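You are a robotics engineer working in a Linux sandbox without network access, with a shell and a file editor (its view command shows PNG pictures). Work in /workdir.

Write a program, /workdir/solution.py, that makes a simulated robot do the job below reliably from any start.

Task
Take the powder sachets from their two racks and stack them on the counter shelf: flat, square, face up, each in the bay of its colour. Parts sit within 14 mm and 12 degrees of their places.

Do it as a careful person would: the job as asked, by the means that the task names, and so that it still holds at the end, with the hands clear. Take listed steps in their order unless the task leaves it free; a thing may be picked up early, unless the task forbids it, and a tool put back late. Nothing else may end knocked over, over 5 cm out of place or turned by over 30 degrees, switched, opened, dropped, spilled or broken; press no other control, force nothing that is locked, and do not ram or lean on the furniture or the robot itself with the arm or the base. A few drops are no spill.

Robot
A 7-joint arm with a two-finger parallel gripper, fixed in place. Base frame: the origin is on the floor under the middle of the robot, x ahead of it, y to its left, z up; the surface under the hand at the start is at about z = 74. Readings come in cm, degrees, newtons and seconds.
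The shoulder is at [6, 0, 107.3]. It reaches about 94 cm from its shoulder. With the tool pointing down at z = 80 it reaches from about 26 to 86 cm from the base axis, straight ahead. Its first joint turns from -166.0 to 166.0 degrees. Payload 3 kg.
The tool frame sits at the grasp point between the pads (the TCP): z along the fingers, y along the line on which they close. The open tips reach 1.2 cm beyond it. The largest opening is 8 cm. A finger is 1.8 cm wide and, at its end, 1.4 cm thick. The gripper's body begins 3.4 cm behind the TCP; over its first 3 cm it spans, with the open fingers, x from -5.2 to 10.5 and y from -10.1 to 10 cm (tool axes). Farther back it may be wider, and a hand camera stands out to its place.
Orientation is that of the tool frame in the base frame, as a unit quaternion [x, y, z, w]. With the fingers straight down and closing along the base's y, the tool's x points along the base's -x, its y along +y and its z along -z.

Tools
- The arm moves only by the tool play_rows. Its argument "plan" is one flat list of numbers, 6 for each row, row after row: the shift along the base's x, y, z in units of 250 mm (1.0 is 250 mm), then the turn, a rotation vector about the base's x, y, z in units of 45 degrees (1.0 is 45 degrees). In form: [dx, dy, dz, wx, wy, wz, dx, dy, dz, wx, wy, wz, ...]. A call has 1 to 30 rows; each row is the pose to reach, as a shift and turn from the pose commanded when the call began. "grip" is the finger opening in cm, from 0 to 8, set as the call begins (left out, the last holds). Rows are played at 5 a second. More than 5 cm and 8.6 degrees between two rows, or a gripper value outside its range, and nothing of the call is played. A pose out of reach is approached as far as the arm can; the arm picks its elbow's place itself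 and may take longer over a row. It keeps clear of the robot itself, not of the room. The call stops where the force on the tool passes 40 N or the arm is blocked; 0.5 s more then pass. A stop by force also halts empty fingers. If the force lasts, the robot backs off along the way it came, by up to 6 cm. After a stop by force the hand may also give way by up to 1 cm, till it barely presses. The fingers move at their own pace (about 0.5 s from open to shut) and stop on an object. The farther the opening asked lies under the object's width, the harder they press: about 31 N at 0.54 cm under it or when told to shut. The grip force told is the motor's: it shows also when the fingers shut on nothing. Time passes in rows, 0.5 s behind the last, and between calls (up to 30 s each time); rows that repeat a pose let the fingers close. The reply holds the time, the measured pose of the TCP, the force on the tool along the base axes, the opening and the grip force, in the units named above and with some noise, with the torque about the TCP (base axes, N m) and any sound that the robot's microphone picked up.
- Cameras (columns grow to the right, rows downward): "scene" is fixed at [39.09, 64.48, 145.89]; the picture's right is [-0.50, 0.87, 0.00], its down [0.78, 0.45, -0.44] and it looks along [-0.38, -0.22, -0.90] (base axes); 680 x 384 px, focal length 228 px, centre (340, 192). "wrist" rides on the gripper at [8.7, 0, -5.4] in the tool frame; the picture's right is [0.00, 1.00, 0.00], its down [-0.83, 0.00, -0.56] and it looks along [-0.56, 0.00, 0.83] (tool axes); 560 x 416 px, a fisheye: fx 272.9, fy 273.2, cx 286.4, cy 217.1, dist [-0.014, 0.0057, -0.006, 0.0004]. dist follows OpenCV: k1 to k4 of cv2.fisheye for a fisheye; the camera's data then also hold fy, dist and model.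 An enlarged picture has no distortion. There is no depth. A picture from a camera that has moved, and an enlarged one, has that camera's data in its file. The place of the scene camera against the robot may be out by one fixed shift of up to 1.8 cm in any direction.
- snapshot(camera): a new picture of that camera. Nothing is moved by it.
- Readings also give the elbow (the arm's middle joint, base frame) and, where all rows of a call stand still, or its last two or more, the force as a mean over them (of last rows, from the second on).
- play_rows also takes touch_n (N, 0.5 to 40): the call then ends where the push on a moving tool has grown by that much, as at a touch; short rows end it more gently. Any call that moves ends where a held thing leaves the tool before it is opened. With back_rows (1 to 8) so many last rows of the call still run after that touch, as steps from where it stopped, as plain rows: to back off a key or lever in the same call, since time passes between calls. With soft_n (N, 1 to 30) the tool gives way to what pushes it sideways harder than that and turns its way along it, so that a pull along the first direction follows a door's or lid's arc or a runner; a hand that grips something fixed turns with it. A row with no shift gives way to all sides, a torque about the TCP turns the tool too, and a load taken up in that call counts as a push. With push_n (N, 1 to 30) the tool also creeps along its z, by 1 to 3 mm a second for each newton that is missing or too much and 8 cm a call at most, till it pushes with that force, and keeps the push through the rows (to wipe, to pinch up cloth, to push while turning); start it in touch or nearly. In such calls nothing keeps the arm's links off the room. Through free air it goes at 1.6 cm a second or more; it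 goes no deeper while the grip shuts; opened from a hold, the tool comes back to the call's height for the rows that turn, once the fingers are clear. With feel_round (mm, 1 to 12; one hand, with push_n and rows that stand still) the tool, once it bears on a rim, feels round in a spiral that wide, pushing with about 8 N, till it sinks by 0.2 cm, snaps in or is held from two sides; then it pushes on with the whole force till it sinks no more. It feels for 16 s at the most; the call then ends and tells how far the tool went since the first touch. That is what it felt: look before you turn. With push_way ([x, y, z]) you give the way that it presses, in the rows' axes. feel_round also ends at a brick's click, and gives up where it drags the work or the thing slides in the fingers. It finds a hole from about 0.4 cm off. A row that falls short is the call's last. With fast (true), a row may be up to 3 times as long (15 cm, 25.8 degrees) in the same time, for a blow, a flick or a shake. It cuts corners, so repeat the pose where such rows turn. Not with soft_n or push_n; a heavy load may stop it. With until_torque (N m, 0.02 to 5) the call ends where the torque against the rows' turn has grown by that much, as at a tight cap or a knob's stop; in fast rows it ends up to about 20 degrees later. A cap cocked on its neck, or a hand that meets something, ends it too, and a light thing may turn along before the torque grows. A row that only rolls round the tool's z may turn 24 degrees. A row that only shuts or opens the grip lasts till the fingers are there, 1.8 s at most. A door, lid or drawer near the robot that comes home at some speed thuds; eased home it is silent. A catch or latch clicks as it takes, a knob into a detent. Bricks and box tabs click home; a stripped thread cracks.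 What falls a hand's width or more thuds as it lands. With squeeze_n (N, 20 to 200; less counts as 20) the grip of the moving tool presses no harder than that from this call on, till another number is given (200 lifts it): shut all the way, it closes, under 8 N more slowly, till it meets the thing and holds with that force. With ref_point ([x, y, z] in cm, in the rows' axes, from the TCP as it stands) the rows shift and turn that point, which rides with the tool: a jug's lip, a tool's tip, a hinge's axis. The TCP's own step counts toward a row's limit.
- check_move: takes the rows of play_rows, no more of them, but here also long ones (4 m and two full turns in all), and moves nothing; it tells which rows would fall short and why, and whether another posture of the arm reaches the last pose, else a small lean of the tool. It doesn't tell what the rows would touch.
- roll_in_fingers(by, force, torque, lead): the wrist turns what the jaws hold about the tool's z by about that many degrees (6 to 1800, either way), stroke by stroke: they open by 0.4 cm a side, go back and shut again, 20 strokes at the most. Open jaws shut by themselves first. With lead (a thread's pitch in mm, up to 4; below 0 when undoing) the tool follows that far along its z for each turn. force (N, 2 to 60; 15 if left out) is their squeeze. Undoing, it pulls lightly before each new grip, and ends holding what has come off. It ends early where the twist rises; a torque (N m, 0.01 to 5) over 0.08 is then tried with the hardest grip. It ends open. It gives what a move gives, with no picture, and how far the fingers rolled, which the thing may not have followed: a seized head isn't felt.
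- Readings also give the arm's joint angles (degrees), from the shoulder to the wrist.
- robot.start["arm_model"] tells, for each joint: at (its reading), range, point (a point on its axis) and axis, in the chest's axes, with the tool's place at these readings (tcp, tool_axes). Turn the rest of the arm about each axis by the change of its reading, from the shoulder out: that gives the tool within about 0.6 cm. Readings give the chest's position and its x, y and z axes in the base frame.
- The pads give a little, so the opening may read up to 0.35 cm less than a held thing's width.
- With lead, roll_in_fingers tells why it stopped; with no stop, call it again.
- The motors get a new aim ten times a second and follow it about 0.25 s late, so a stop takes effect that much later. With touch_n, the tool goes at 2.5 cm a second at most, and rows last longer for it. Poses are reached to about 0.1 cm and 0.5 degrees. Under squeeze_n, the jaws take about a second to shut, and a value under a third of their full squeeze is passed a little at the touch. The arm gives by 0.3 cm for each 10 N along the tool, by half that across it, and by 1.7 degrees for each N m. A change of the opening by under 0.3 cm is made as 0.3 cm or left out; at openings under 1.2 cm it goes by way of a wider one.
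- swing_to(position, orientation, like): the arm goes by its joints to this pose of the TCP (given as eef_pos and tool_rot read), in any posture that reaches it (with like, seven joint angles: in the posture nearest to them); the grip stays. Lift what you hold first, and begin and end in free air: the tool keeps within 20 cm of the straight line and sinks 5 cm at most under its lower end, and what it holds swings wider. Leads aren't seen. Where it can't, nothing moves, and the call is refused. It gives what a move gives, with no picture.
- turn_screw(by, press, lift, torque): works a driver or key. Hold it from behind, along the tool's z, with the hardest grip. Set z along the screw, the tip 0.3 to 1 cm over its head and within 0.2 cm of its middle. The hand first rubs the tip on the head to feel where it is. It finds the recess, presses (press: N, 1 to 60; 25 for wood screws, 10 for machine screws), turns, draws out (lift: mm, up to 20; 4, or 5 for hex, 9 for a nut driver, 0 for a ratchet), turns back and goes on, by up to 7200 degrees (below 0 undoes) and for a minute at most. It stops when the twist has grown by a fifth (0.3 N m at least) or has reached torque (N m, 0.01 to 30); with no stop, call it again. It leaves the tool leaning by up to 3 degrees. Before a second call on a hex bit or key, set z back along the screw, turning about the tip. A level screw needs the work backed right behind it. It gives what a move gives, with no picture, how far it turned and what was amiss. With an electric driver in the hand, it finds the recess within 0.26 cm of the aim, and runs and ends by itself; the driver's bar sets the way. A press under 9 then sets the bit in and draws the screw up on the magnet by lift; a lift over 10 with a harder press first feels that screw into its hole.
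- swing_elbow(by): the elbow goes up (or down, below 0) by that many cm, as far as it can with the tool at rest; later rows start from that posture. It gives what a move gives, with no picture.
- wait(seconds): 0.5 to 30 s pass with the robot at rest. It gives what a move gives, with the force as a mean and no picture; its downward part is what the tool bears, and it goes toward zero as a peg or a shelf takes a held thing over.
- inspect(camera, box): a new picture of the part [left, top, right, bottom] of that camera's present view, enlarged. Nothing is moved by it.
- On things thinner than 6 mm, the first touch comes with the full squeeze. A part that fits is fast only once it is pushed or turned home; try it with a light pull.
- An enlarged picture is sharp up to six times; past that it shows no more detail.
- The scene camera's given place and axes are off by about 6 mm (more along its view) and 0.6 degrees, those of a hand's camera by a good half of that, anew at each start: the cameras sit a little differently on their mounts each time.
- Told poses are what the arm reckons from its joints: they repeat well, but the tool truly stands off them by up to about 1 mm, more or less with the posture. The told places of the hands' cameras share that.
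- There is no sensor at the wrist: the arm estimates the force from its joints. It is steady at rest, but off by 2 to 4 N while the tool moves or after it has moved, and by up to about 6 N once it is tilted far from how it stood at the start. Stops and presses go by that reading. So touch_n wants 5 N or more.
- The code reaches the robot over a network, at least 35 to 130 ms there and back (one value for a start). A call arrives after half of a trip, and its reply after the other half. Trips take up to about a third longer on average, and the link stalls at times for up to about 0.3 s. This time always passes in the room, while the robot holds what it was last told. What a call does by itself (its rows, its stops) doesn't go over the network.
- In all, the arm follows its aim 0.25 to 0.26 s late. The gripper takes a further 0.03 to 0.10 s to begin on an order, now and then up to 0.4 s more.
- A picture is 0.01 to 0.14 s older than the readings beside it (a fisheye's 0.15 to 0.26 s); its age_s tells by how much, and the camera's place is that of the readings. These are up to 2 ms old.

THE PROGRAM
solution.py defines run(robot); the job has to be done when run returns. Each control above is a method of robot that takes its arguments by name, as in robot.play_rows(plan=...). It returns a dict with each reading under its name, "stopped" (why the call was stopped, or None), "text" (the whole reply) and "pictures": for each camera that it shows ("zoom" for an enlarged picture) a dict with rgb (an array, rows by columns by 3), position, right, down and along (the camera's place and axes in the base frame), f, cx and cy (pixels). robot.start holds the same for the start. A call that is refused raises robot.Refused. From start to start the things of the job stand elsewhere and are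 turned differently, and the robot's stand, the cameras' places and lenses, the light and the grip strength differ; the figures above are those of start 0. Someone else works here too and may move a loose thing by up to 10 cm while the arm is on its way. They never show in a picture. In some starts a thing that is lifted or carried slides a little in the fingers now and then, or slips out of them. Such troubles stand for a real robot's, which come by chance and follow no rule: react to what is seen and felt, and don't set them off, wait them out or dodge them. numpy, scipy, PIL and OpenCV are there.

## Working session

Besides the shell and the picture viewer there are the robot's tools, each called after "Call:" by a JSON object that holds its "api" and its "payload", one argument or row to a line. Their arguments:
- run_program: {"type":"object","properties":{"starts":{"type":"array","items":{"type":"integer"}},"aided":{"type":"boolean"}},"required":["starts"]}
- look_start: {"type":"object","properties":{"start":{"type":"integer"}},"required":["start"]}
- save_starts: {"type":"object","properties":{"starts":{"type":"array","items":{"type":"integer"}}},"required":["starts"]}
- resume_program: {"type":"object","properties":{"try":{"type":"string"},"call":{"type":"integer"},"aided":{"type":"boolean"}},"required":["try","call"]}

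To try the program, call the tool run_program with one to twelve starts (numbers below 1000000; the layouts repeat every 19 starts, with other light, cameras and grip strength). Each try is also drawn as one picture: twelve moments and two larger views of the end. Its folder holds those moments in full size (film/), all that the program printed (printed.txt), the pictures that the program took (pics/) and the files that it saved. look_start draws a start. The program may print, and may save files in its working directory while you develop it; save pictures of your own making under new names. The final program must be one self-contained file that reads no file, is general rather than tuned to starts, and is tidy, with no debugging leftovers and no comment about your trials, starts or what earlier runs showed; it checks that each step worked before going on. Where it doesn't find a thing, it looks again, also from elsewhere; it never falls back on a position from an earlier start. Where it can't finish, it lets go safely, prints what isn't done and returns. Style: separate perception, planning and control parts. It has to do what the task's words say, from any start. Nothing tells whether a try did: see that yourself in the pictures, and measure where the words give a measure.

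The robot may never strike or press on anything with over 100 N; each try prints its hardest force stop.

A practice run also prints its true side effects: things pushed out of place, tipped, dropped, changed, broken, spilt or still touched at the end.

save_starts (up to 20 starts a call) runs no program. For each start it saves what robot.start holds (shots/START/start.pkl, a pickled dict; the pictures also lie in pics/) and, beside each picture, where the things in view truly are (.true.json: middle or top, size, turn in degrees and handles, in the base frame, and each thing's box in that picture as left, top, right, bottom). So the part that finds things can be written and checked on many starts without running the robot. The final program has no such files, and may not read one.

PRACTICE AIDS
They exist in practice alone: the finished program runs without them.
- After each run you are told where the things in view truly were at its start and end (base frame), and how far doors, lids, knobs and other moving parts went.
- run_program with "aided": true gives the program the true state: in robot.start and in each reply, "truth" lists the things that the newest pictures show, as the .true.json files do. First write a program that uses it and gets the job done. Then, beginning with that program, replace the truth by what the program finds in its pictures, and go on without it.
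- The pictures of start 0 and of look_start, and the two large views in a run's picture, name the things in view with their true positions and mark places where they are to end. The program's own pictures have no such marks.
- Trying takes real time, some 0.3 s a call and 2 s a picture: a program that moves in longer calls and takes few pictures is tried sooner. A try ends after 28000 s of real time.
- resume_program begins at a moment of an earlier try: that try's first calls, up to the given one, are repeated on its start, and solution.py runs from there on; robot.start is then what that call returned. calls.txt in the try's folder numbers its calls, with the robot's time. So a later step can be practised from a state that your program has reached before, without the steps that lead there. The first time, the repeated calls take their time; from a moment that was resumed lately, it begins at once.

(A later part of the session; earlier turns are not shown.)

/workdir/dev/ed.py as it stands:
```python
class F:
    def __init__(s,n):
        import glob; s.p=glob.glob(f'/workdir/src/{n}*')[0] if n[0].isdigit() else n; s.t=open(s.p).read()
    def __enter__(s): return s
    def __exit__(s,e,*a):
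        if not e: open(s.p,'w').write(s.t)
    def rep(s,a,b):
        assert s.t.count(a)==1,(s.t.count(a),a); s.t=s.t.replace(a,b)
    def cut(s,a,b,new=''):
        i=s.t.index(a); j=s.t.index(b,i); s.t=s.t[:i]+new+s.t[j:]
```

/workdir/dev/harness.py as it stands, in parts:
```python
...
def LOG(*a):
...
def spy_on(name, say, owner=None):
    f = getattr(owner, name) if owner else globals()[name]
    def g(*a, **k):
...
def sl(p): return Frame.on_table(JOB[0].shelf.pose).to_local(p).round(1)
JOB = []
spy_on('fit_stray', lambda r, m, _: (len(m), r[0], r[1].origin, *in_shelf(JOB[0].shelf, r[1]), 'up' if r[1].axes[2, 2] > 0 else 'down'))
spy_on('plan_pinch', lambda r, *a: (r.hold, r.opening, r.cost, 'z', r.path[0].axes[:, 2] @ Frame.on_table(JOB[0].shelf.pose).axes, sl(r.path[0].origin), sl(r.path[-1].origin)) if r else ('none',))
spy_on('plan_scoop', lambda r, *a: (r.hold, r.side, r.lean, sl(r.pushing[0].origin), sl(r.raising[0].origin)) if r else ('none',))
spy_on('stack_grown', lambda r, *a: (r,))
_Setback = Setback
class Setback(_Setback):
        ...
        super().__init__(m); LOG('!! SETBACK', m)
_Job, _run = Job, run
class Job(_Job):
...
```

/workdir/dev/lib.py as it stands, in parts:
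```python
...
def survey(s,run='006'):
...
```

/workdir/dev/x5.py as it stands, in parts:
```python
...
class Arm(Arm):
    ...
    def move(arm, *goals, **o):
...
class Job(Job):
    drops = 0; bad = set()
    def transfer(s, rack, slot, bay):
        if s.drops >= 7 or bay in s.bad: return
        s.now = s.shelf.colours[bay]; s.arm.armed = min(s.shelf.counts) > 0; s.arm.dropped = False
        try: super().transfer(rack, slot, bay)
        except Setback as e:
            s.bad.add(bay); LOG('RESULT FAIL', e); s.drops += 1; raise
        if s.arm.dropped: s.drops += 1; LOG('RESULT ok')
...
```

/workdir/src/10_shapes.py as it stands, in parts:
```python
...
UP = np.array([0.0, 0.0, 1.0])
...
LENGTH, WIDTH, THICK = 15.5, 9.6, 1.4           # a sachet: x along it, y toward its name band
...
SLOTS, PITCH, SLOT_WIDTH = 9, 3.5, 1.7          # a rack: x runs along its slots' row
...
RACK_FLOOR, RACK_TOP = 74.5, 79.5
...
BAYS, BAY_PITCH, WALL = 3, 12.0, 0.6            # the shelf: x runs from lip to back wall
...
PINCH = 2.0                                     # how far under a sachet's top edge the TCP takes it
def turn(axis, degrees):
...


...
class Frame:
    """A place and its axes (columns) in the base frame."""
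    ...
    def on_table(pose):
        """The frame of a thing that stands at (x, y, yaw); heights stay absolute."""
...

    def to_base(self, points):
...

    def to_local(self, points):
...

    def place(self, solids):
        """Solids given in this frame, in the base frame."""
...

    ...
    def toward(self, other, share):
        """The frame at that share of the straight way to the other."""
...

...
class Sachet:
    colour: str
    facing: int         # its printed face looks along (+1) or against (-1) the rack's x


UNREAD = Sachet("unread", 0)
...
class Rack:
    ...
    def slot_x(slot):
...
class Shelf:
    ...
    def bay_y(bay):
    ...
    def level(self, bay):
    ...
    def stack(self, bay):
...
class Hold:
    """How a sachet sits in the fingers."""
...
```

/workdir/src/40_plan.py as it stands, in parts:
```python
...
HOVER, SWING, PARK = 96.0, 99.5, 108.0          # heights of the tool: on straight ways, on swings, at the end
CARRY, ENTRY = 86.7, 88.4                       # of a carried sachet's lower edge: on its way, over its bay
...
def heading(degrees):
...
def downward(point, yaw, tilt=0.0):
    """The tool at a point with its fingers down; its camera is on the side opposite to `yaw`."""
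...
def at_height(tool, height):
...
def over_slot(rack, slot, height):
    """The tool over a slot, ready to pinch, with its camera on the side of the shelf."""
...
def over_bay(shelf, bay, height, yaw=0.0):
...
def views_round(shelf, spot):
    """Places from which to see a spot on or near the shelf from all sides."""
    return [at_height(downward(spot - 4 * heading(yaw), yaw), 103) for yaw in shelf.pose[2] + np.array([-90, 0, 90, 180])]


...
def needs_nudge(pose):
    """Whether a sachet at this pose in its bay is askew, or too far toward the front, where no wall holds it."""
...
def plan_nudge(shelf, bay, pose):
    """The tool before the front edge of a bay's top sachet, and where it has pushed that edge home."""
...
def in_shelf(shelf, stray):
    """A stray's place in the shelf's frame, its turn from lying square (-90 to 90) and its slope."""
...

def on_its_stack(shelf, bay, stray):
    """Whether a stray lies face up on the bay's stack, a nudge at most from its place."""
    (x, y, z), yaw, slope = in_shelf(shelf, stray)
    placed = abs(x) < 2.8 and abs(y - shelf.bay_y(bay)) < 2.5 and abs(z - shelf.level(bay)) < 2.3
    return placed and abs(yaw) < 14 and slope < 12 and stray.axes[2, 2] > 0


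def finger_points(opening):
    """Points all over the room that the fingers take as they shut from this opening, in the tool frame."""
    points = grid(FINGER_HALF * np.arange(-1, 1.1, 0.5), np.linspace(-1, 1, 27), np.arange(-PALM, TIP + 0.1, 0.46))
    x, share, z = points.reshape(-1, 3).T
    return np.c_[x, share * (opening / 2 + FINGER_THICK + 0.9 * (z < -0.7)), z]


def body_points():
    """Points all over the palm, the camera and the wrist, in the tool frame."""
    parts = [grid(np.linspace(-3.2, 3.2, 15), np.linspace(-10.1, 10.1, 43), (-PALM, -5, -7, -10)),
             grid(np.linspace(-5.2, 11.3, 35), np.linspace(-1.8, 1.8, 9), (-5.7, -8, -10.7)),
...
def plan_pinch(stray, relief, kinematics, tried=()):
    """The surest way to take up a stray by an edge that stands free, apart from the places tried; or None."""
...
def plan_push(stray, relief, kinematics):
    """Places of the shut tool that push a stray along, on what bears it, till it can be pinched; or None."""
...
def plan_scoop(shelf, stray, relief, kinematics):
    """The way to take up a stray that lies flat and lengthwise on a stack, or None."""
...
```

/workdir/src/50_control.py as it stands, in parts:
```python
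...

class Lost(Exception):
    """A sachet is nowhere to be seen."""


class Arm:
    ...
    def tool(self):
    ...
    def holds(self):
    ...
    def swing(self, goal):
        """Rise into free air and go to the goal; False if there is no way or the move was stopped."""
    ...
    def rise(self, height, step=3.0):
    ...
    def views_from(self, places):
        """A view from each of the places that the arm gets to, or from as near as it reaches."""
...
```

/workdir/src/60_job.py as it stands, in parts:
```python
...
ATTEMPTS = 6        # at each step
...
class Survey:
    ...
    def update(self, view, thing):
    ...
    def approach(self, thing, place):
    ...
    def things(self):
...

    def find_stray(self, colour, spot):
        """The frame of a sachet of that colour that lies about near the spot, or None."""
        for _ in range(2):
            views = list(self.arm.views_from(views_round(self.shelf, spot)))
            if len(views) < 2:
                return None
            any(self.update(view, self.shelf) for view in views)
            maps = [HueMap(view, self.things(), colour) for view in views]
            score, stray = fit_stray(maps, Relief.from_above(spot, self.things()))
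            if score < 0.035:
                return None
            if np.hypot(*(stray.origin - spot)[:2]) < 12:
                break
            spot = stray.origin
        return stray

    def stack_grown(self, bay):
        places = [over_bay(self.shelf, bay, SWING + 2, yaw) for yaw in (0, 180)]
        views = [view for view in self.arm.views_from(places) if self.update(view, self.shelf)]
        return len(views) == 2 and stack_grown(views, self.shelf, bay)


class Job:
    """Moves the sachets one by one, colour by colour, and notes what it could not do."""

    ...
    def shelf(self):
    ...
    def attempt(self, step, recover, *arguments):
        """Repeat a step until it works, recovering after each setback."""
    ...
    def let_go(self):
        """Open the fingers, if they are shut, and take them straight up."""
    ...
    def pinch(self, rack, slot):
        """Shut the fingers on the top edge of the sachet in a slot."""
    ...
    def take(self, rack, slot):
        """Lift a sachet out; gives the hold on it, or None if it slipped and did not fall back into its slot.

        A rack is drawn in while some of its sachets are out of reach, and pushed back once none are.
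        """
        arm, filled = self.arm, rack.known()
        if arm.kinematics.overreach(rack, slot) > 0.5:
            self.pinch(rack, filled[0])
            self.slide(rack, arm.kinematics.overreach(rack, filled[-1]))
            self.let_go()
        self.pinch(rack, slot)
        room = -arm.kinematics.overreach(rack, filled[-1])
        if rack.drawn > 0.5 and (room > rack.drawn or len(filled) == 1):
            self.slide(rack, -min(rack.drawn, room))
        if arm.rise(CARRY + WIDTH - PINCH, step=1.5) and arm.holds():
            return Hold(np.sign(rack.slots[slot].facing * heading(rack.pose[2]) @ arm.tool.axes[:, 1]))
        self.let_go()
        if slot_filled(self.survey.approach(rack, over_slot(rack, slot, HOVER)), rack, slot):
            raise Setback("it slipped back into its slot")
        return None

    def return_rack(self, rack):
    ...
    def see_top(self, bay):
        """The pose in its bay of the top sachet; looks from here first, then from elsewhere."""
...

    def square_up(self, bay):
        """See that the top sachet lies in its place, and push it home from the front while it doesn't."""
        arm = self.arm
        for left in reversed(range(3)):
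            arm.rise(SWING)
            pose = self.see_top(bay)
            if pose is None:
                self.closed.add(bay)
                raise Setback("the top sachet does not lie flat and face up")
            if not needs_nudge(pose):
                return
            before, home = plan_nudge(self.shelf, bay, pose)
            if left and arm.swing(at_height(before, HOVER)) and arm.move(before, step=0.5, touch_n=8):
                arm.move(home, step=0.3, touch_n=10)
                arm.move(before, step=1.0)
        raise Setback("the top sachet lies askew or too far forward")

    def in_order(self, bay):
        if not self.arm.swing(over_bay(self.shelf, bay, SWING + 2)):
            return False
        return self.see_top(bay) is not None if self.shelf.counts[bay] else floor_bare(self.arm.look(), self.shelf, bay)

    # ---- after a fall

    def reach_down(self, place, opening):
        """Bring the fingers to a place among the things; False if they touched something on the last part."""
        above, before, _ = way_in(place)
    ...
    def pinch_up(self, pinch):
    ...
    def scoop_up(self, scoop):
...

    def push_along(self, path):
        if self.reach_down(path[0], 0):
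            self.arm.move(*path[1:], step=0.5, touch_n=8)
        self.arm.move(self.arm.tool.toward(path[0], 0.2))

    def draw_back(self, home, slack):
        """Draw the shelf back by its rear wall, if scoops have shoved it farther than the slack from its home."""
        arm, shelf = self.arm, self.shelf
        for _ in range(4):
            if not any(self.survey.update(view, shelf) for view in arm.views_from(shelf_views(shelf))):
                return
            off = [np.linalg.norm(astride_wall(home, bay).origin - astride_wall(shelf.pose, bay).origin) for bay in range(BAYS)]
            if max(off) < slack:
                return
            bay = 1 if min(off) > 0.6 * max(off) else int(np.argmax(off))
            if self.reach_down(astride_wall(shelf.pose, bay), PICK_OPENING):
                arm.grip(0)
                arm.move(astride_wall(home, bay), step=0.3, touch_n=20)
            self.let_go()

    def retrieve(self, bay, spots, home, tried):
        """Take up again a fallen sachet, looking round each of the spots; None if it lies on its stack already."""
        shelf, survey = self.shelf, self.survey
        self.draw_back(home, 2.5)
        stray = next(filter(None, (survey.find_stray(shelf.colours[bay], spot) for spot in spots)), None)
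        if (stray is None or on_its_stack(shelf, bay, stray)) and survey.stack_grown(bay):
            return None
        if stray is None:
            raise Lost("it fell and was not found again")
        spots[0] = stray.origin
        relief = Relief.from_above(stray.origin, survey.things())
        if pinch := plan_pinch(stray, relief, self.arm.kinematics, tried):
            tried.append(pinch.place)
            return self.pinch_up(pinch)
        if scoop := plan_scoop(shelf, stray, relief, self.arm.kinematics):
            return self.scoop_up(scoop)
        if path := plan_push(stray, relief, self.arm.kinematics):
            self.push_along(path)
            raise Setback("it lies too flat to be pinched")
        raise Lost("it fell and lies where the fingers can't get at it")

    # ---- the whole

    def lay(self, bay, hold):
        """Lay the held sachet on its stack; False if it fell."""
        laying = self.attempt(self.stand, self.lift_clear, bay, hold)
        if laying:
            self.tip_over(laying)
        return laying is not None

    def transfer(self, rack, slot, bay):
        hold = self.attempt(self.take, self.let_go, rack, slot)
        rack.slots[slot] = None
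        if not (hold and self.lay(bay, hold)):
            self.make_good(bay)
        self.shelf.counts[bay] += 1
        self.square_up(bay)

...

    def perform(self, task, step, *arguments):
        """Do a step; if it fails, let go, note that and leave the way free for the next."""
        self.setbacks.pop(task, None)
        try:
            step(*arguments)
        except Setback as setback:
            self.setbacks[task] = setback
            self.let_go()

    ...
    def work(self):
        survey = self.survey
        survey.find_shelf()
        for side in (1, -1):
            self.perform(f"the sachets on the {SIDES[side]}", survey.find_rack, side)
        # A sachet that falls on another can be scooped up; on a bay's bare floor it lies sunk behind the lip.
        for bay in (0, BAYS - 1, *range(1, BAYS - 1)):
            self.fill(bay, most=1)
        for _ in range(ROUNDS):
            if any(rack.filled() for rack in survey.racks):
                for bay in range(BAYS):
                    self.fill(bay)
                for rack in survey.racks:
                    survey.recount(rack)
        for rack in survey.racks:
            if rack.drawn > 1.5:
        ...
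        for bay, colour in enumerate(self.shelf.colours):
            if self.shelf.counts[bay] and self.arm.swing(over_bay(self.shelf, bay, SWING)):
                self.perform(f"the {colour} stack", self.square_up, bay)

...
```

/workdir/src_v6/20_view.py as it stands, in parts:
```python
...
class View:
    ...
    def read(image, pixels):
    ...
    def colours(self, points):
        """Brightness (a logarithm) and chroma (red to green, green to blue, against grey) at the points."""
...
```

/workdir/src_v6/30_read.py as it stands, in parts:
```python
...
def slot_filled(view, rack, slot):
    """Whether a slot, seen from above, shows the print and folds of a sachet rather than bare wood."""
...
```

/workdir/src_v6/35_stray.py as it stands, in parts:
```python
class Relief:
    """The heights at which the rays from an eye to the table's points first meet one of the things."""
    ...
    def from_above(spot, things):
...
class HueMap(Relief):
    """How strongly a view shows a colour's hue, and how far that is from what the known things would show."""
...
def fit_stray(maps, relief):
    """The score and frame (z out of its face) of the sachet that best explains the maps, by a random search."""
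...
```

```bash
cd /workdir && python3 - <<'E'
exec(open('dev/ed.py').read())
with F('10') as f:
    f.rep("""    facing: int         # its printed face looks along (+1) or against (-1) the rack's x
""","""    facing: int         # its printed face looks along (+1) or against (-1) the rack's x
    shift: float = 0.0  # along its slot
""")
with F('40') as f:
    f.cut("def on_its_stack","def finger_points",'''def on_its_stack(shelf, bay, stray):
    """Whether a stray lies face up on the bay's stack, a nudge at most from its place."""
    (x, y, z), yaw, slope = in_shelf(shelf, stray)
    placed = abs(x) < 2.8 and abs(y - shelf.bay_y(bay)) < 2.5 and abs(z - shelf.level(bay)) < 2.3
    return placed and abs(yaw) < 14 and slope < 12 and stray.axes[2, 2] > 0


def in_slot(rack, stray, colour):
    """The empty slot into which a stray has dropped and how it stands there, or None."""
    frame = Frame.on_table(rack.pose)
    (x, y, z), facing = frame.to_local(stray.origin), frame.axes[:, 0] @ stray.axes[:, 2]
    slot = int(np.clip(np.rint(x / PITCH + (SLOTS - 1) / 2), 0, SLOTS - 1))
    sunk = abs(x - rack.slot_x(slot)) < 1.2 and abs(y) < 4.5 and z < RACK_TOP + 1.0 and abs(stray.axes[2, 0]) < 0.2
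    return (slot, Sachet(colour, int(np.sign(facing)), y)) if sunk and abs(facing) > 0.95 and not rack.slots[slot] else None


''')
    f.rep("at_height(downward(spot - 4 * heading(yaw), yaw), 103)","at_height(downward(spot - 8 * heading(yaw), yaw), 103)")
with F('50') as f:
    f.rep('''class Lost(Exception):
    """A sachet is nowhere to be seen."""''','''class Lost(Setback):
    """A fallen sachet could not be brought onto its stack."""''')
with F('60') as f:
    f.cut("    def find_stray(","    def stack_grown",'''    def find_stray(self, colour, spot):
        """The frame of a sachet of that colour that lies about near the spot, or None."""
        for _ in range(2):
            views = list(self.arm.views_from(views_round(self.shelf, spot)))
            if len(views) < 2:
                return None
            maps = [HueMap(view, self.things(), colour) for view in views]
            score, stray = fit_stray(maps, Relief.from_above(spot, [self.shelf, *self.racks]))
            if score < 0.035:
                return None
            if np.hypot(*(stray.origin - spot)[:2]) < 12:
                break
            spot = stray.origin
        return stray

    def seek(self, bay, spot):
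        """The frame of the sachet that is missing from a bay: near the spot, or else anywhere round the shelf."""
        for spot in (spot, *Frame.on_table(self.shelf.pose).to_base([(2, 27, 0), (2, -27, 0), (-6, 0, 0)])):
            stray = self.find_stray(self.shelf.colours[bay], spot)
            if stray is not None and not on_its_stack(self.shelf, bay, stray):
                return stray
        raise Lost("it fell and was not found again")

''')
    f.rep('''        if arm.rise(CARRY + WIDTH - PINCH, step=1.5) and arm.holds():
            return Hold(np.sign(rack.slots[slot].facing * heading(rack.pose[2]) @ arm.tool.axes[:, 1]))
        self.let_go()
        if slot_filled(self.survey.approach(rack, over_slot(rack, slot, HOVER)), rack, slot):
            raise Setback("it slipped back into its slot")
        return None
''','''        lifted = arm.rise(CARRY + WIDTH - PINCH, step=1.5) and arm.holds()
        if not lifted:
            self.let_go()
            if slot_filled(self.survey.approach(rack, over_slot(rack, slot, HOVER)), rack, slot):
                raise Setback("it slipped back into its slot")
        sachet, rack.slots[slot] = rack.slots[slot], None
        row, across, _ = turn(UP, rack.pose[2]).T @ arm.tool.axes
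        return Hold(np.sign(sachet.facing * row[1]), offset=sachet.shift * across[0]) if lifted else None
''')
    f.cut("    def square_up(","    def in_order",'''    def square_up(self, bay):
        """Push the top sachet home from the front while it is out of its place; False unless it lies flat and face up."""
        arm = self.arm
        for left in reversed(range(3)):
            arm.rise(SWING)
            pose = self.see_top(bay)
            if pose is None or not needs_nudge(pose):
                return pose is not None
            before, home = plan_nudge(self.shelf, bay, pose)
            if left and arm.swing(at_height(before, HOVER)) and arm.move(before, step=0.5, touch_n=8):
                arm.move(home, step=0.3, touch_n=10)
                arm.move(before, step=1.0)
        raise Setback("the top sachet lies askew or too far forward")

    def count_in(self, bay):
        """Count one more sachet in a bay and square it up; False, and not counted, unless it lies flat and face up."""
        self.shelf.counts[bay] += 1
        lies = self.square_up(bay)
        self.shelf.counts[bay] -= not lies
        return lies

    def check_stack(self, bay):
        if not self.arm.swing(over_bay(self.shelf, bay, SWING)) or not self.square_up(bay):
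            raise Setback("its top sachet is not seen to lie flat and face up")

''')
    f.cut("    def push_along","    # ---- the whole",'''    def push_along(self, path):
        if self.reach_down(path[0], 0):
            self.arm.move(*path[1:], step=0.5, touch_n=8)
        self.arm.move(self.arm.tool.toward(path[0], 0.2))

    def take_up(self, stray, colour, tried):
        """Take up a stray as its place allows; gives the hold on it, or None if it was only pushed to a better place."""
        kinematics, relief = self.arm.kinematics, Relief.from_above(stray.origin, self.survey.things())
        for rack in self.survey.racks:
            if found := in_slot(rack, stray, colour):
                slot, rack.slots[slot] = found
                return self.attempt(self.take, self.let_go, rack, slot)
        if pinch := plan_pinch(stray, relief, kinematics, tried):
            tried.append(pinch.place)
            return self.pinch_up(pinch)
        if scoop := plan_scoop(self.shelf, stray, relief, kinematics):
            return self.scoop_up(scoop)
        if path := plan_push(stray, relief, kinematics):
            return self.push_along(path)
        raise Setback("it fell and lies where the fingers can't get at it")

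    def make_good(self, bay):
        """Bring a fallen sachet onto its stack."""
        tried, reason = [], "it fell again and again"
        for left in reversed(range(ATTEMPTS + 3)):
            self.let_go()
            spot = self.arm.tool.origin
            if self.survey.stack_grown(bay) and self.count_in(bay):
                return
            try:
                hold = left and self.take_up(self.survey.seek(bay, spot), self.shelf.colours[bay], tried)
                if hold:
                    self.lay(bay, hold)
            except Setback as setback:
                reason = setback
                if isinstance(setback, Lost) or "get at" in str(setback): break
        self.closed.update(other for other in range(BAYS) if not self.in_order(other))
        raise Lost(reason)

''')
    f.cut("    def transfer(","    def perform",'''    def transfer(self, rack, slot, bay):
        hold = self.attempt(self.take, self.let_go, rack, slot)
        if not (hold and self.lay(bay, hold) and self.count_in(bay)):
            self.make_good(bay)

''')
    f.rep('''            if self.shelf.counts[bay] and self.arm.swing(over_bay(self.shelf, bay, SWING)):
                self.perform(f"the {colour} stack", self.square_up, bay)''','''            if self.shelf.counts[bay]:
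                self.perform(f"the {colour} stack", self.check_stack, bay)''')
with F('/workdir/dev/harness.py') as f:
    f.rep("r.path[0].axes[:, 2] @ Frame.on_table(JOB[0].shelf.pose).axes, sl(r.path[0].origin), sl(r.path[-1].origin))","r.place.axes[:, 2] @ Frame.on_table(JOB[0].shelf.pose).axes, sl(r.place.origin))")
    f.rep("spy_on('stack_grown'","spy_on('plan_push', lambda r, *a: (sl(r[0].origin), sl(r[-1].origin)) if r else ('none',))\nspy_on('in_slot', lambda r, *a: r)\nspy_on('stack_grown'")
    f.cut("_Setback = Setback","_Job, _run","def _init(s, m):\n    Exception.__init__(s, m); LOG('!! SETBACK', m)\nSetback.__init__ = _init\n")
with F('/workdir/dev/x5.py') as f:
    f.rep("/ 16))","/ 20))"); f.rep("spin=17","spin=21")
E
cat dev/mkres.py dev/last.sh; cat dev/y11.py; cat dev/z6.py
```

```text
# usage: mkres.py RUN_startS CALL body.py  -> builds solution.py that restores the survey state as of that call
exec(open('/workdir/dev/lib.py').read())
import subprocess
run,call,body=sys.argv[1],int(sys.argv[2]),sys.argv[3]
D=load(f'/workdir/runs/{run}/log.pkl'); r=D[max(n for n in D if n<=call)]
s=int(run.split('start')[1]); import os
st=pickle.load(open(f'/workdir/shots/{s if os.path.exists(f"/workdir/shots/{s}") else s%19}/start.pkl','rb'))
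nxt=D[min([n for n in D if n>call] or [max(D)])]
L=lambda x:np.asarray(x).tolist()
txt=f'''
MODEL = {dict(arm_model=st['arm_model'], **{'chest position':st['chest position']})!r}
def restore(robot):
    robot.start = dict(robot.start, **MODEL); robot.n = {call}
    job = Job(robot); job.arm.mount = np.array({L(r['mount'])})
    job.survey.shelf = Shelf(np.array({L(r['shelf']['pose'])}), {r['shelf']['colours']}, {nxt['shelf']['counts']})
    job.survey.racks = [Rack(np.array(p), 1 - 2 * i, [y and Sachet(*y) for y in sl_]) for i, (p, sl_) in enumerate({[(L(x['pose']),x['slots']) for x in nxt['racks']]})]
    return job
def T(job, tag='', cam='scene'):
    o = job.arm.robot.r.snapshot(camera=cam); F = Frame.on_table(job.shelf.pose); out = []
    job.arm.robot.n += 1
    cv2.imwrite(f't{{job.arm.robot.n}}.png', np.asarray(o['pictures'][cam]['rgb'], np.uint8)[:, :, ::-1])
    for t in o.get('truth', []):
        c = F.to_local(t['centre'])
        if abs(c[1]) < 22 and 'rack' not in t['name'] and ('sachet' in t['name'] or 'shelf' in t['name']): out.append(f"{{t['name'][-5:]}} {{c.round(2)}} y{{wrap(t['yaw']-job.shelf.pose[2]-90):.0f}} t{{t.get('tilt')}} {{t.get('foot_top_z')}}")
    LOG('TT', tag, sl(job.arm.tool.origin), 'F', (np.array(job.arm.state['force']) @ F.axes).round(1), ' | '.join(out))
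def run(robot):
    experiment(restore(Spy(robot)))
'''
open('/tmp/res_head.py','w').write(txt+open(body).read())
subprocess.run(['/workdir/dev/build.sh','/tmp/res_head.py'])
#!/bin/sh
cd /workdir; d=$(ls -d runs/*_start* | tail -1); grep -E '^TT|stopped|!!|best_fit the shelf|fit_stray|plan_' $d/out.txt | sed -E "s, stopped in row.*, STOP,; s,achet ,,g" | cut -c1-${1:-190}; cat $d/printed.txt
class Job(Job):
    def lift_stray(s, hold):
        T(s, 'raised'); r = super().lift_stray(hold); T(s, 'lifted'); return r
    def tip_over(s, laying):
        T(s, 'stood'); super().tip_over(laying); T(s, 'tipped')
def experiment(job):
    job.perform('d', job.make_good, BAY); LOG('TT result', job.setbacks)
    job.shelf.counts[BAY] += 1
    job.perform('e', job.square_up, BAY); T(job, f'{job.setbacks}')
def truth_near(job, near):
    o = job.arm.robot.r.snapshot(camera='wrist'); job.arm.robot.n += 1; F = Frame.on_table(job.shelf.pose)
    c = [(np.linalg.norm(F.to_local(t['centre']) - near), t) for t in o['truth'] if 'powder' in t['name'] and np.linalg.norm(F.to_local(t['centre']) - near) < 6.5 and not 88 < t['tilt'] < 92]
    if not c: return None
    t = min(c, key=lambda x: x[0])[1]
    return np.array(t['centre']), t['yaw'], min(t['tilt'], 180 - t['tilt'])
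def experiment(job):
    arm = job.arm; job.let_go(); near = np.array(NEAR); F = Frame.on_table(job.shelf.pose)
    for lean, margin, cut in VARIANTS:
        arm.swing(downward(F.to_base((near[0] + 3, near[1], 103)), job.shelf.pose[2]))
        c, yaw, tilt = truth_near(job, near); near = F.to_local(c); yaw = job.shelf.pose[2] + wrap(2 * (yaw + 90 - job.shelf.pose[2])) / 2
        LOG('TT start', near, yaw - job.shelf.pose[2], tilt, lean)
        if tilt > 8: return
        u = heading(yaw); R = turn(UP, yaw) @ turn((0, 1, 0), -lean); axes = R @ downward(UP, 90 * SIDE).axes
        def pad(p, depth): return Frame(p + 4 * R[:, 0] + (TIP - depth) * R[:, 2], axes)
        def edge(a): return c + u * (HINGE + cut * a / 30) - u * (7.75 + HINGE) * np.cos(np.radians(a)) + UP * (7.75 + HINGE) * np.sin(np.radians(a))
        first = pad(edge(0) - 1.2 * u, margin); arm.swing(at_height(first, SWING)); arm.move(first, step=.5, touch_n=8, grip=8); a0 = 0
        for a1 in (0, 5, 10, 20, 30):
            ok = arm.move(*[pad(edge(a), margin) for a in np.linspace(a0, a1, 3)], step=0.5); a0 = a1
            r = truth_near(job, near + (0, 0, 6 * np.sin(np.radians(a1))))
            if not r: LOG('TT unseen'); continue
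            t = np.radians(r[2]); seam = r[0] + 7.75 * (-np.cos(t) * u + np.sin(t) * UP)
            LOG('TT', a1, ok, (r[0] - c) @ turn(UP, yaw), r[2], 'seam', arm.tool.to_local(seam))
            if r[2] < 4 and a1 > 5: break
        arm.move(*[pad(edge(a), margin) for a in np.linspace(a1, 0, 4)], first, step=.7); arm.rise(HOVER, step=1.5)
```

```bash
cd /workdir; ls; ls src dev; wc -l src/*; cat src/00_head* src/10_shapes*
```

```text
MUJOCO_LOG.TXT
dev
pics
runs
shots
solution.py
src
src_v1
src_v2
src_v3
src_v4
src_v5
src_v6
start0
dev:
acc.py
base.py
build.sh
cam.py
drops.py
e1.py
e2.py
e3.py
e4.py
e5.py
ed.py
f2.sh
fails.sh
falls.py
h1.py
h2.py
h3.py
h4.py
h5.py
h6.py
h7.py
harness.py
k1.py
k2.py
kin.py
last.sh
layouts.pkl
lib.py
mkres.py
mkset.py
mont.py
realdrops.pkl
res.sh
s1.py
s2.py
s3.py
s4.py
s5.py
s6.py
s7.py
s8.py
shelves.pkl
sim.py
sum.sh
x1.py
x2.py
x3.py
x4.py
x5.py
y1.py
y10.py
y11.py
y12.py
y2.py
y3.py
y4.py
y5.py
y6.py
y7.py
y8.py
y9.py
z1.py
z2.py
z3.py
z4.py
z5.py
z6.py

src:
00_head.py
10_shapes.py
20_view.py
30_read.py
35_stray.py
40_plan.py
50_control.py
60_job.py
   17 src/00_head.py
  277 src/10_shapes.py
  231 src/20_view.py
  116 src/30_read.py
   95 src/35_stray.py
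  369 src/40_plan.py
   96 src/50_control.py
  430 src/60_job.py
 1631 total
"""Stack the powder sachets from their two racks in the bays of the counter shelf.

A sachet is wider than the gripper opens, so it is pinched by its faces at the
top edge, stood on its lower edge beside one wall of its bay, and then tipped
over with a finger under it until it lies face up.

Parts: shapes, perception, planning, control, the job.  Units: cm, degrees, N.
"""
from dataclasses import dataclass, field, replace
from itertools import chain, product, takewhile

import cv2
import numpy as np
from scipy.ndimage import map_coordinates, uniform_filter1d
from scipy.optimize import least_squares
from scipy.spatial.transform import Rotation

# =============================================================================
# Shapes
# =============================================================================

TABLE = 74.0
UP = np.array([0.0, 0.0, 1.0])
BOTH = np.array([-1.0, 1.0])
COLOURS = ("orange", "purple", "green")
SIDES = {1: "left", -1: "right"}

LENGTH, WIDTH, THICK = 15.5, 9.6, 1.4           # a sachet: x along it, y toward its name band
BEVEL = 2.3                                     # over which it thins out toward a short edge
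BAND_HALF, BAND_NEAR, BAND_FAR = 6.8, 1.8, 4.15
LAYER = 1.45                                    # what each sachet adds to a stack

SLOTS, PITCH, SLOT_WIDTH = 9, 3.5, 1.7          # a rack: x runs along its slots' row
RACK_HALF, BLOCK_HALF = 16.3, 8.15
RACK_FLOOR, RACK_TOP = 74.5, 79.5
SACHET_TOP = RACK_FLOOR + WIDTH

BAYS, BAY_PITCH, WALL = 3, 12.0, 0.6            # the shelf: x runs from lip to back wall
BAY_DEEP, BAY_WIDE = 8.6, 5.7                   # half the inside of a bay
SHELF_FLOOR, LIP_TOP, WALL_TOP, BACK_TOP = 74.8, 76.5, 84.3, 85.0
WALL_KNEE = 1.7                                 # where the dividers' slope ends
LABEL_HALF, LABEL_LOW, LABEL_HIGH = 4.5, 81.0, 84.0

PALM, TIP = 3.4, 1.2                            # the hand's body behind, its tips beyond the TCP
FINGER_HALF, FINGER_THICK = 0.9, 1.4
PINCH = 2.0                                     # how far under a sachet's top edge the TCP takes it


def turn(axis, degrees):
    return Rotation.from_rotvec(np.radians(degrees) * np.asarray(axis, float)).as_matrix()


def wrap(degrees):
    return (degrees + 180.0) % 360.0 - 180.0


def angle_of(cosine):
    return np.degrees(np.arccos(np.clip(cosine, -1, 1)))


def apart(pose, other):
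    """Whether two poses on the table (x, y, yaw) differ by more than the errors of seeing them."""
    return np.hypot(*(pose - other)[:2]) > 1.5 or abs(wrap(pose[2] - other[2])) > 4.0


@dataclass
class Frame:
    """A place and its axes (columns) in the base frame."""
    origin: np.ndarray
    axes: np.ndarray

    @staticmethod
    def on_table(pose):
        """The frame of a thing that stands at (x, y, yaw); heights stay absolute."""
        return Frame(np.array([pose[0], pose[1], 0.0]), turn(UP, pose[2]))

    def to_base(self, points):
        return np.asarray(points, float) @ self.axes.T + self.origin

    def to_local(self, points):
        return (np.asarray(points, float) - self.origin) @ self.axes

    def place(self, solids):
        """Solids given in this frame, in the base frame."""
        normals = [solid[:, :3] @ self.axes.T for solid in solids]
        return [np.c_[normal, solid[:, 3] + normal @ self.origin] for normal, solid in zip(normals, solids)]

    def shifted(self, shift):
        return Frame(self.origin + shift, self.axes)

    def turn_to(self, other):
        return Rotation.from_matrix(other.axes @ self.axes.T).as_rotvec(degrees=True)

    def toward(self, other, share):
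        """The frame at that share of the straight way to the other."""
        return Frame(self.origin + share * (other.origin - self.origin), turn(self.turn_to(other), share) @ self.axes)


def box(x, y, z):
    """A solid as six half-spaces (normal, offset), from its three ranges."""
    return np.array([[-1, 0, 0, -min(x)], [1, 0, 0, max(x)], [0, -1, 0, -min(y)],
                     [0, 1, 0, max(y)], [0, 0, -1, -min(z)], [0, 0, 1, max(z)]], float)


def grid(*ranges):
    return np.stack(np.meshgrid(*ranges, indexing="ij"), -1)


def along_edges(edges, spacing):
    """Sample points on line segments, with the direction of the segment at each."""
    points, tangents = [], []
    for a, b in np.array(edges, float):
        length = np.linalg.norm(b - a)
        count = max(2, int(length / spacing))
        points.append(a + np.outer((np.arange(count) + 0.5) / count, b - a))
        tangents.append(np.tile((b - a) / length, (count, 1)))
    return np.vstack(points), np.vstack(tangents)


@dataclass
class Sachet:
    colour: str
    facing: int         # its printed face looks along (+1) or against (-1) the rack's x
    shift: float = 0.0  # along its slot


UNREAD = Sachet("unread", 0)


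@dataclass
class Rack:
    pose: np.ndarray    # x, y, yaw
    side: int           # left (+1) or right (-1) of the shelf
    slots: list = field(default_factory=lambda: [UNREAD] * SLOTS)
    drawn: float = 0.0  # how far the robot has drawn it in
    BRIGHT_TOPS, LEAST_OUTLINE = False, 0.4
    PERIOD = (PITCH, 0.0, 0.0)

    def __str__(self):
        return f"the {SIDES[self.side]} rack"

    def filled(self):
        return [slot for slot, sachet in enumerate(self.slots) if sachet]

    def known(self):
        return [slot for slot in self.filled() if self.slots[slot] is not UNREAD]

    @staticmethod
    def slot_x(slot):
        return (slot - (SLOTS - 1) / 2) * PITCH

    @staticmethod
    def tints():
        """The range of its colours' distances from the table's grey."""
        return 0.25, np.inf

    def blocks(self):
        sides = [self.slot_x(k) + s * SLOT_WIDTH / 2 for k in range(SLOTS) for s in (-1, 1)]
        return np.reshape([-RACK_HALF] + sides + [RACK_HALF], (-1, 2))

    def solids(self):
        solids = [box(x, (-BLOCK_HALF, BLOCK_HALF), (TABLE, RACK_TOP)) for x in self.blocks()]
        solids.append(box((-RACK_HALF, RACK_HALF), (-BLOCK_HALF, BLOCK_HALF), (TABLE, RACK_FLOOR)))
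        return solids + [self.content(slot) for slot in self.filled()]

    def content(self, slot):
        return box(self.slot_x(slot) + 0.5 * BOTH, LENGTH / 2 * BOTH, (RACK_FLOOR, SACHET_TOP))

    def patches(self, colour):
        """The solids that show that colour's hue, and how strongly."""
        wood = [(box(RACK_HALF * BOTH, BLOCK_HALF * BOTH, (TABLE, RACK_TOP)), 0.35 * (colour == "orange"))]
        return wood + [(self.content(slot), 0.5) for slot in self.filled() if self.slots[slot].colour == colour]

    def edges(self):
        y, z = BLOCK_HALF, RACK_TOP
        sides = [((x, -y, z), (x, y, z)) for x in self.blocks().ravel()]
        ends = [((a + 0.2, s * y, z), (b - 0.2, s * y, z)) for a, b in self.blocks() for s in (-1, 1)]
        feet = [((-RACK_HALF, s * y, TABLE), (RACK_HALF, s * y, TABLE)) for s in (-1, 1)]
        return along_edges(sides + ends + ends + feet, 0.8)

    def outline(self):
        corners = list(grid((-RACK_HALF, RACK_HALF), (-BLOCK_HALF, BLOCK_HALF), (TABLE, RACK_TOP)).reshape(-1, 3))
        corners += [(self.slot_x(k), s * LENGTH / 2, SACHET_TOP) for k in self.filled() for s in (-1, 1)]
        return np.array(corners)


@dataclass
class Shelf:
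    pose: np.ndarray
    colours: list = field(default_factory=list)
    counts: list = field(default_factory=lambda: [0] * BAYS)
    BRIGHT_TOPS, LEAST_OUTLINE = True, 0.15
    PERIOD = (0.0, BAY_PITCH, 0.0)

    def __str__(self):
        return "the shelf"

    @staticmethod
    def bay_y(bay):
        return (1 - bay) * BAY_PITCH

    @staticmethod
    def bay_at(y):
        return int(np.clip(np.rint(1 - y / BAY_PITCH), 0, BAYS - 1))

    def tints(self):
        return 0.06, np.inf if any(self.counts) else 0.3

    def level(self, bay):
        return SHELF_FLOOR + LAYER * self.counts[bay]

    def solids(self):
        deep, wide = BAY_DEEP + WALL, 1.5 * BAY_PITCH + WALL / 2
        solids = [box((-deep, deep), (-wide, wide), (TABLE, SHELF_FLOOR)),
                  box((-deep, -BAY_DEEP), (-wide, wide), (TABLE, LIP_TOP)),
                  box((BAY_DEEP, deep), (-wide, wide), (TABLE, BACK_TOP))]
        slope = np.array([LIP_TOP - WALL_TOP, 0, WALL_KNEE + BAY_DEEP])
        slope /= np.linalg.norm(slope)
        for y in BAY_PITCH * np.arange(-1.5, 2):
            divider = box((-BAY_DEEP, BAY_DEEP), (y - WALL / 2, y + WALL / 2), (TABLE, WALL_TOP))
            solids.append(np.vstack([divider, np.append(slope, slope @ (WALL_KNEE, 0, WALL_TOP))]))
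        return solids + [self.stack(bay) for bay in range(BAYS)]

    def stack(self, bay):
        return box(8.2 * BOTH, self.bay_y(bay) + 5.3 * BOTH, (TABLE, self.level(bay)))

    def patches(self, colour):
        """The solids that show that colour's hue, and how strongly."""
        bay = self.colours.index(colour)
        y = self.bay_y(bay)
        label = box((BAY_DEEP, BAY_DEEP + WALL), y + LABEL_HALF * BOTH, (LABEL_LOW, LABEL_HIGH))
        band = box(BAND_HALF * BOTH, (y + BAND_NEAR - 0.6, y + BAND_FAR - 0.6), (TABLE, self.level(bay)))
        return [(label, 1.0)] + ([(self.stack(bay), 0.65), (band, 0.1)] if self.counts[bay] else [])

    def edges(self):
        """The rims of the walls' tops, each running with its top on the left."""
        deep, wide = BAY_DEEP + WALL, 1.5 * BAY_PITCH + WALL / 2
        edges = [((x, -s * wide, z), (x, s * wide, z)) for x, z, s in
                 ((-deep, LIP_TOP, -1), (-BAY_DEEP, LIP_TOP, 1), (BAY_DEEP, BACK_TOP, -1), (deep, BACK_TOP, 1))]
        for y in BAY_PITCH * np.arange(-1.5, 2):
            for s in (-1, 1):
                side = y - s * WALL / 2
                line = [(-BAY_DEEP, side, LIP_TOP), (WALL_KNEE, side, WALL_TOP), (BAY_DEEP, side, WALL_TOP)][::s]
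                edges += [line[:2], line[1:]]
        return along_edges(edges, 0.7)

    def outline(self):
        deep, wide = BAY_DEEP + WALL, 1.5 * BAY_PITCH + WALL / 2
        profile = ((-deep, TABLE), (-deep, LIP_TOP), (WALL_KNEE, WALL_TOP), (deep, BACK_TOP), (deep, TABLE))
        return np.array([(x, y, z) for x, z in profile for y in (-wide, wide)])


@dataclass
class Beyond:
    """Room behind the shelf or outside a rack, where other things may stand."""
    pose: np.ndarray
    solid: np.ndarray

    @staticmethod
    def all_round(shelf, racks):
        slope = np.array([-0.77, 0.0, 0.64])
        behind = np.vstack([box((0, 60), 60 * BOTH, (TABLE, 101)), np.append(slope, slope @ (14, 0, TABLE))])
        outside = [Beyond(rack.pose, box(40 * BOTH, (12 * rack.side, 60 * rack.side), (TABLE, 98))) for rack in racks]
        return [Beyond(shelf.pose, behind), *outside]

    def solids(self):
        return [self.solid]

    @staticmethod
    def patches(colour):
        return []


@dataclass
class Hold:
    """How a sachet sits in the fingers."""
    face: int               # its printed face looks along (+1) or against (-1) the tool's y
    span: float = WIDTH     # from the held edge to the far one
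    depth: float = PINCH    # of the TCP under the held edge
    offset: float = 0.0     # of its middle along the tool's x
    doubt: float = 0.0      # by how much the depth may be greater


def solids_of(things):
    return [solid for thing in things for solid in Frame.on_table(thing.pose).place(thing.solids())]


def hand_solids(opening):
    """The hand as its own camera sees it, in the tool frame."""
    fingers = [box((-1.3, 1.3), (s * (opening / 2 - 0.2), s * (opening / 2 + 3.0)), (-4, TIP + 0.2)) for s in (-1, 1)]
    return fingers + [box((-3.2, 3.2), (-11, 11), (-12, -PALM + 0.3))]
```

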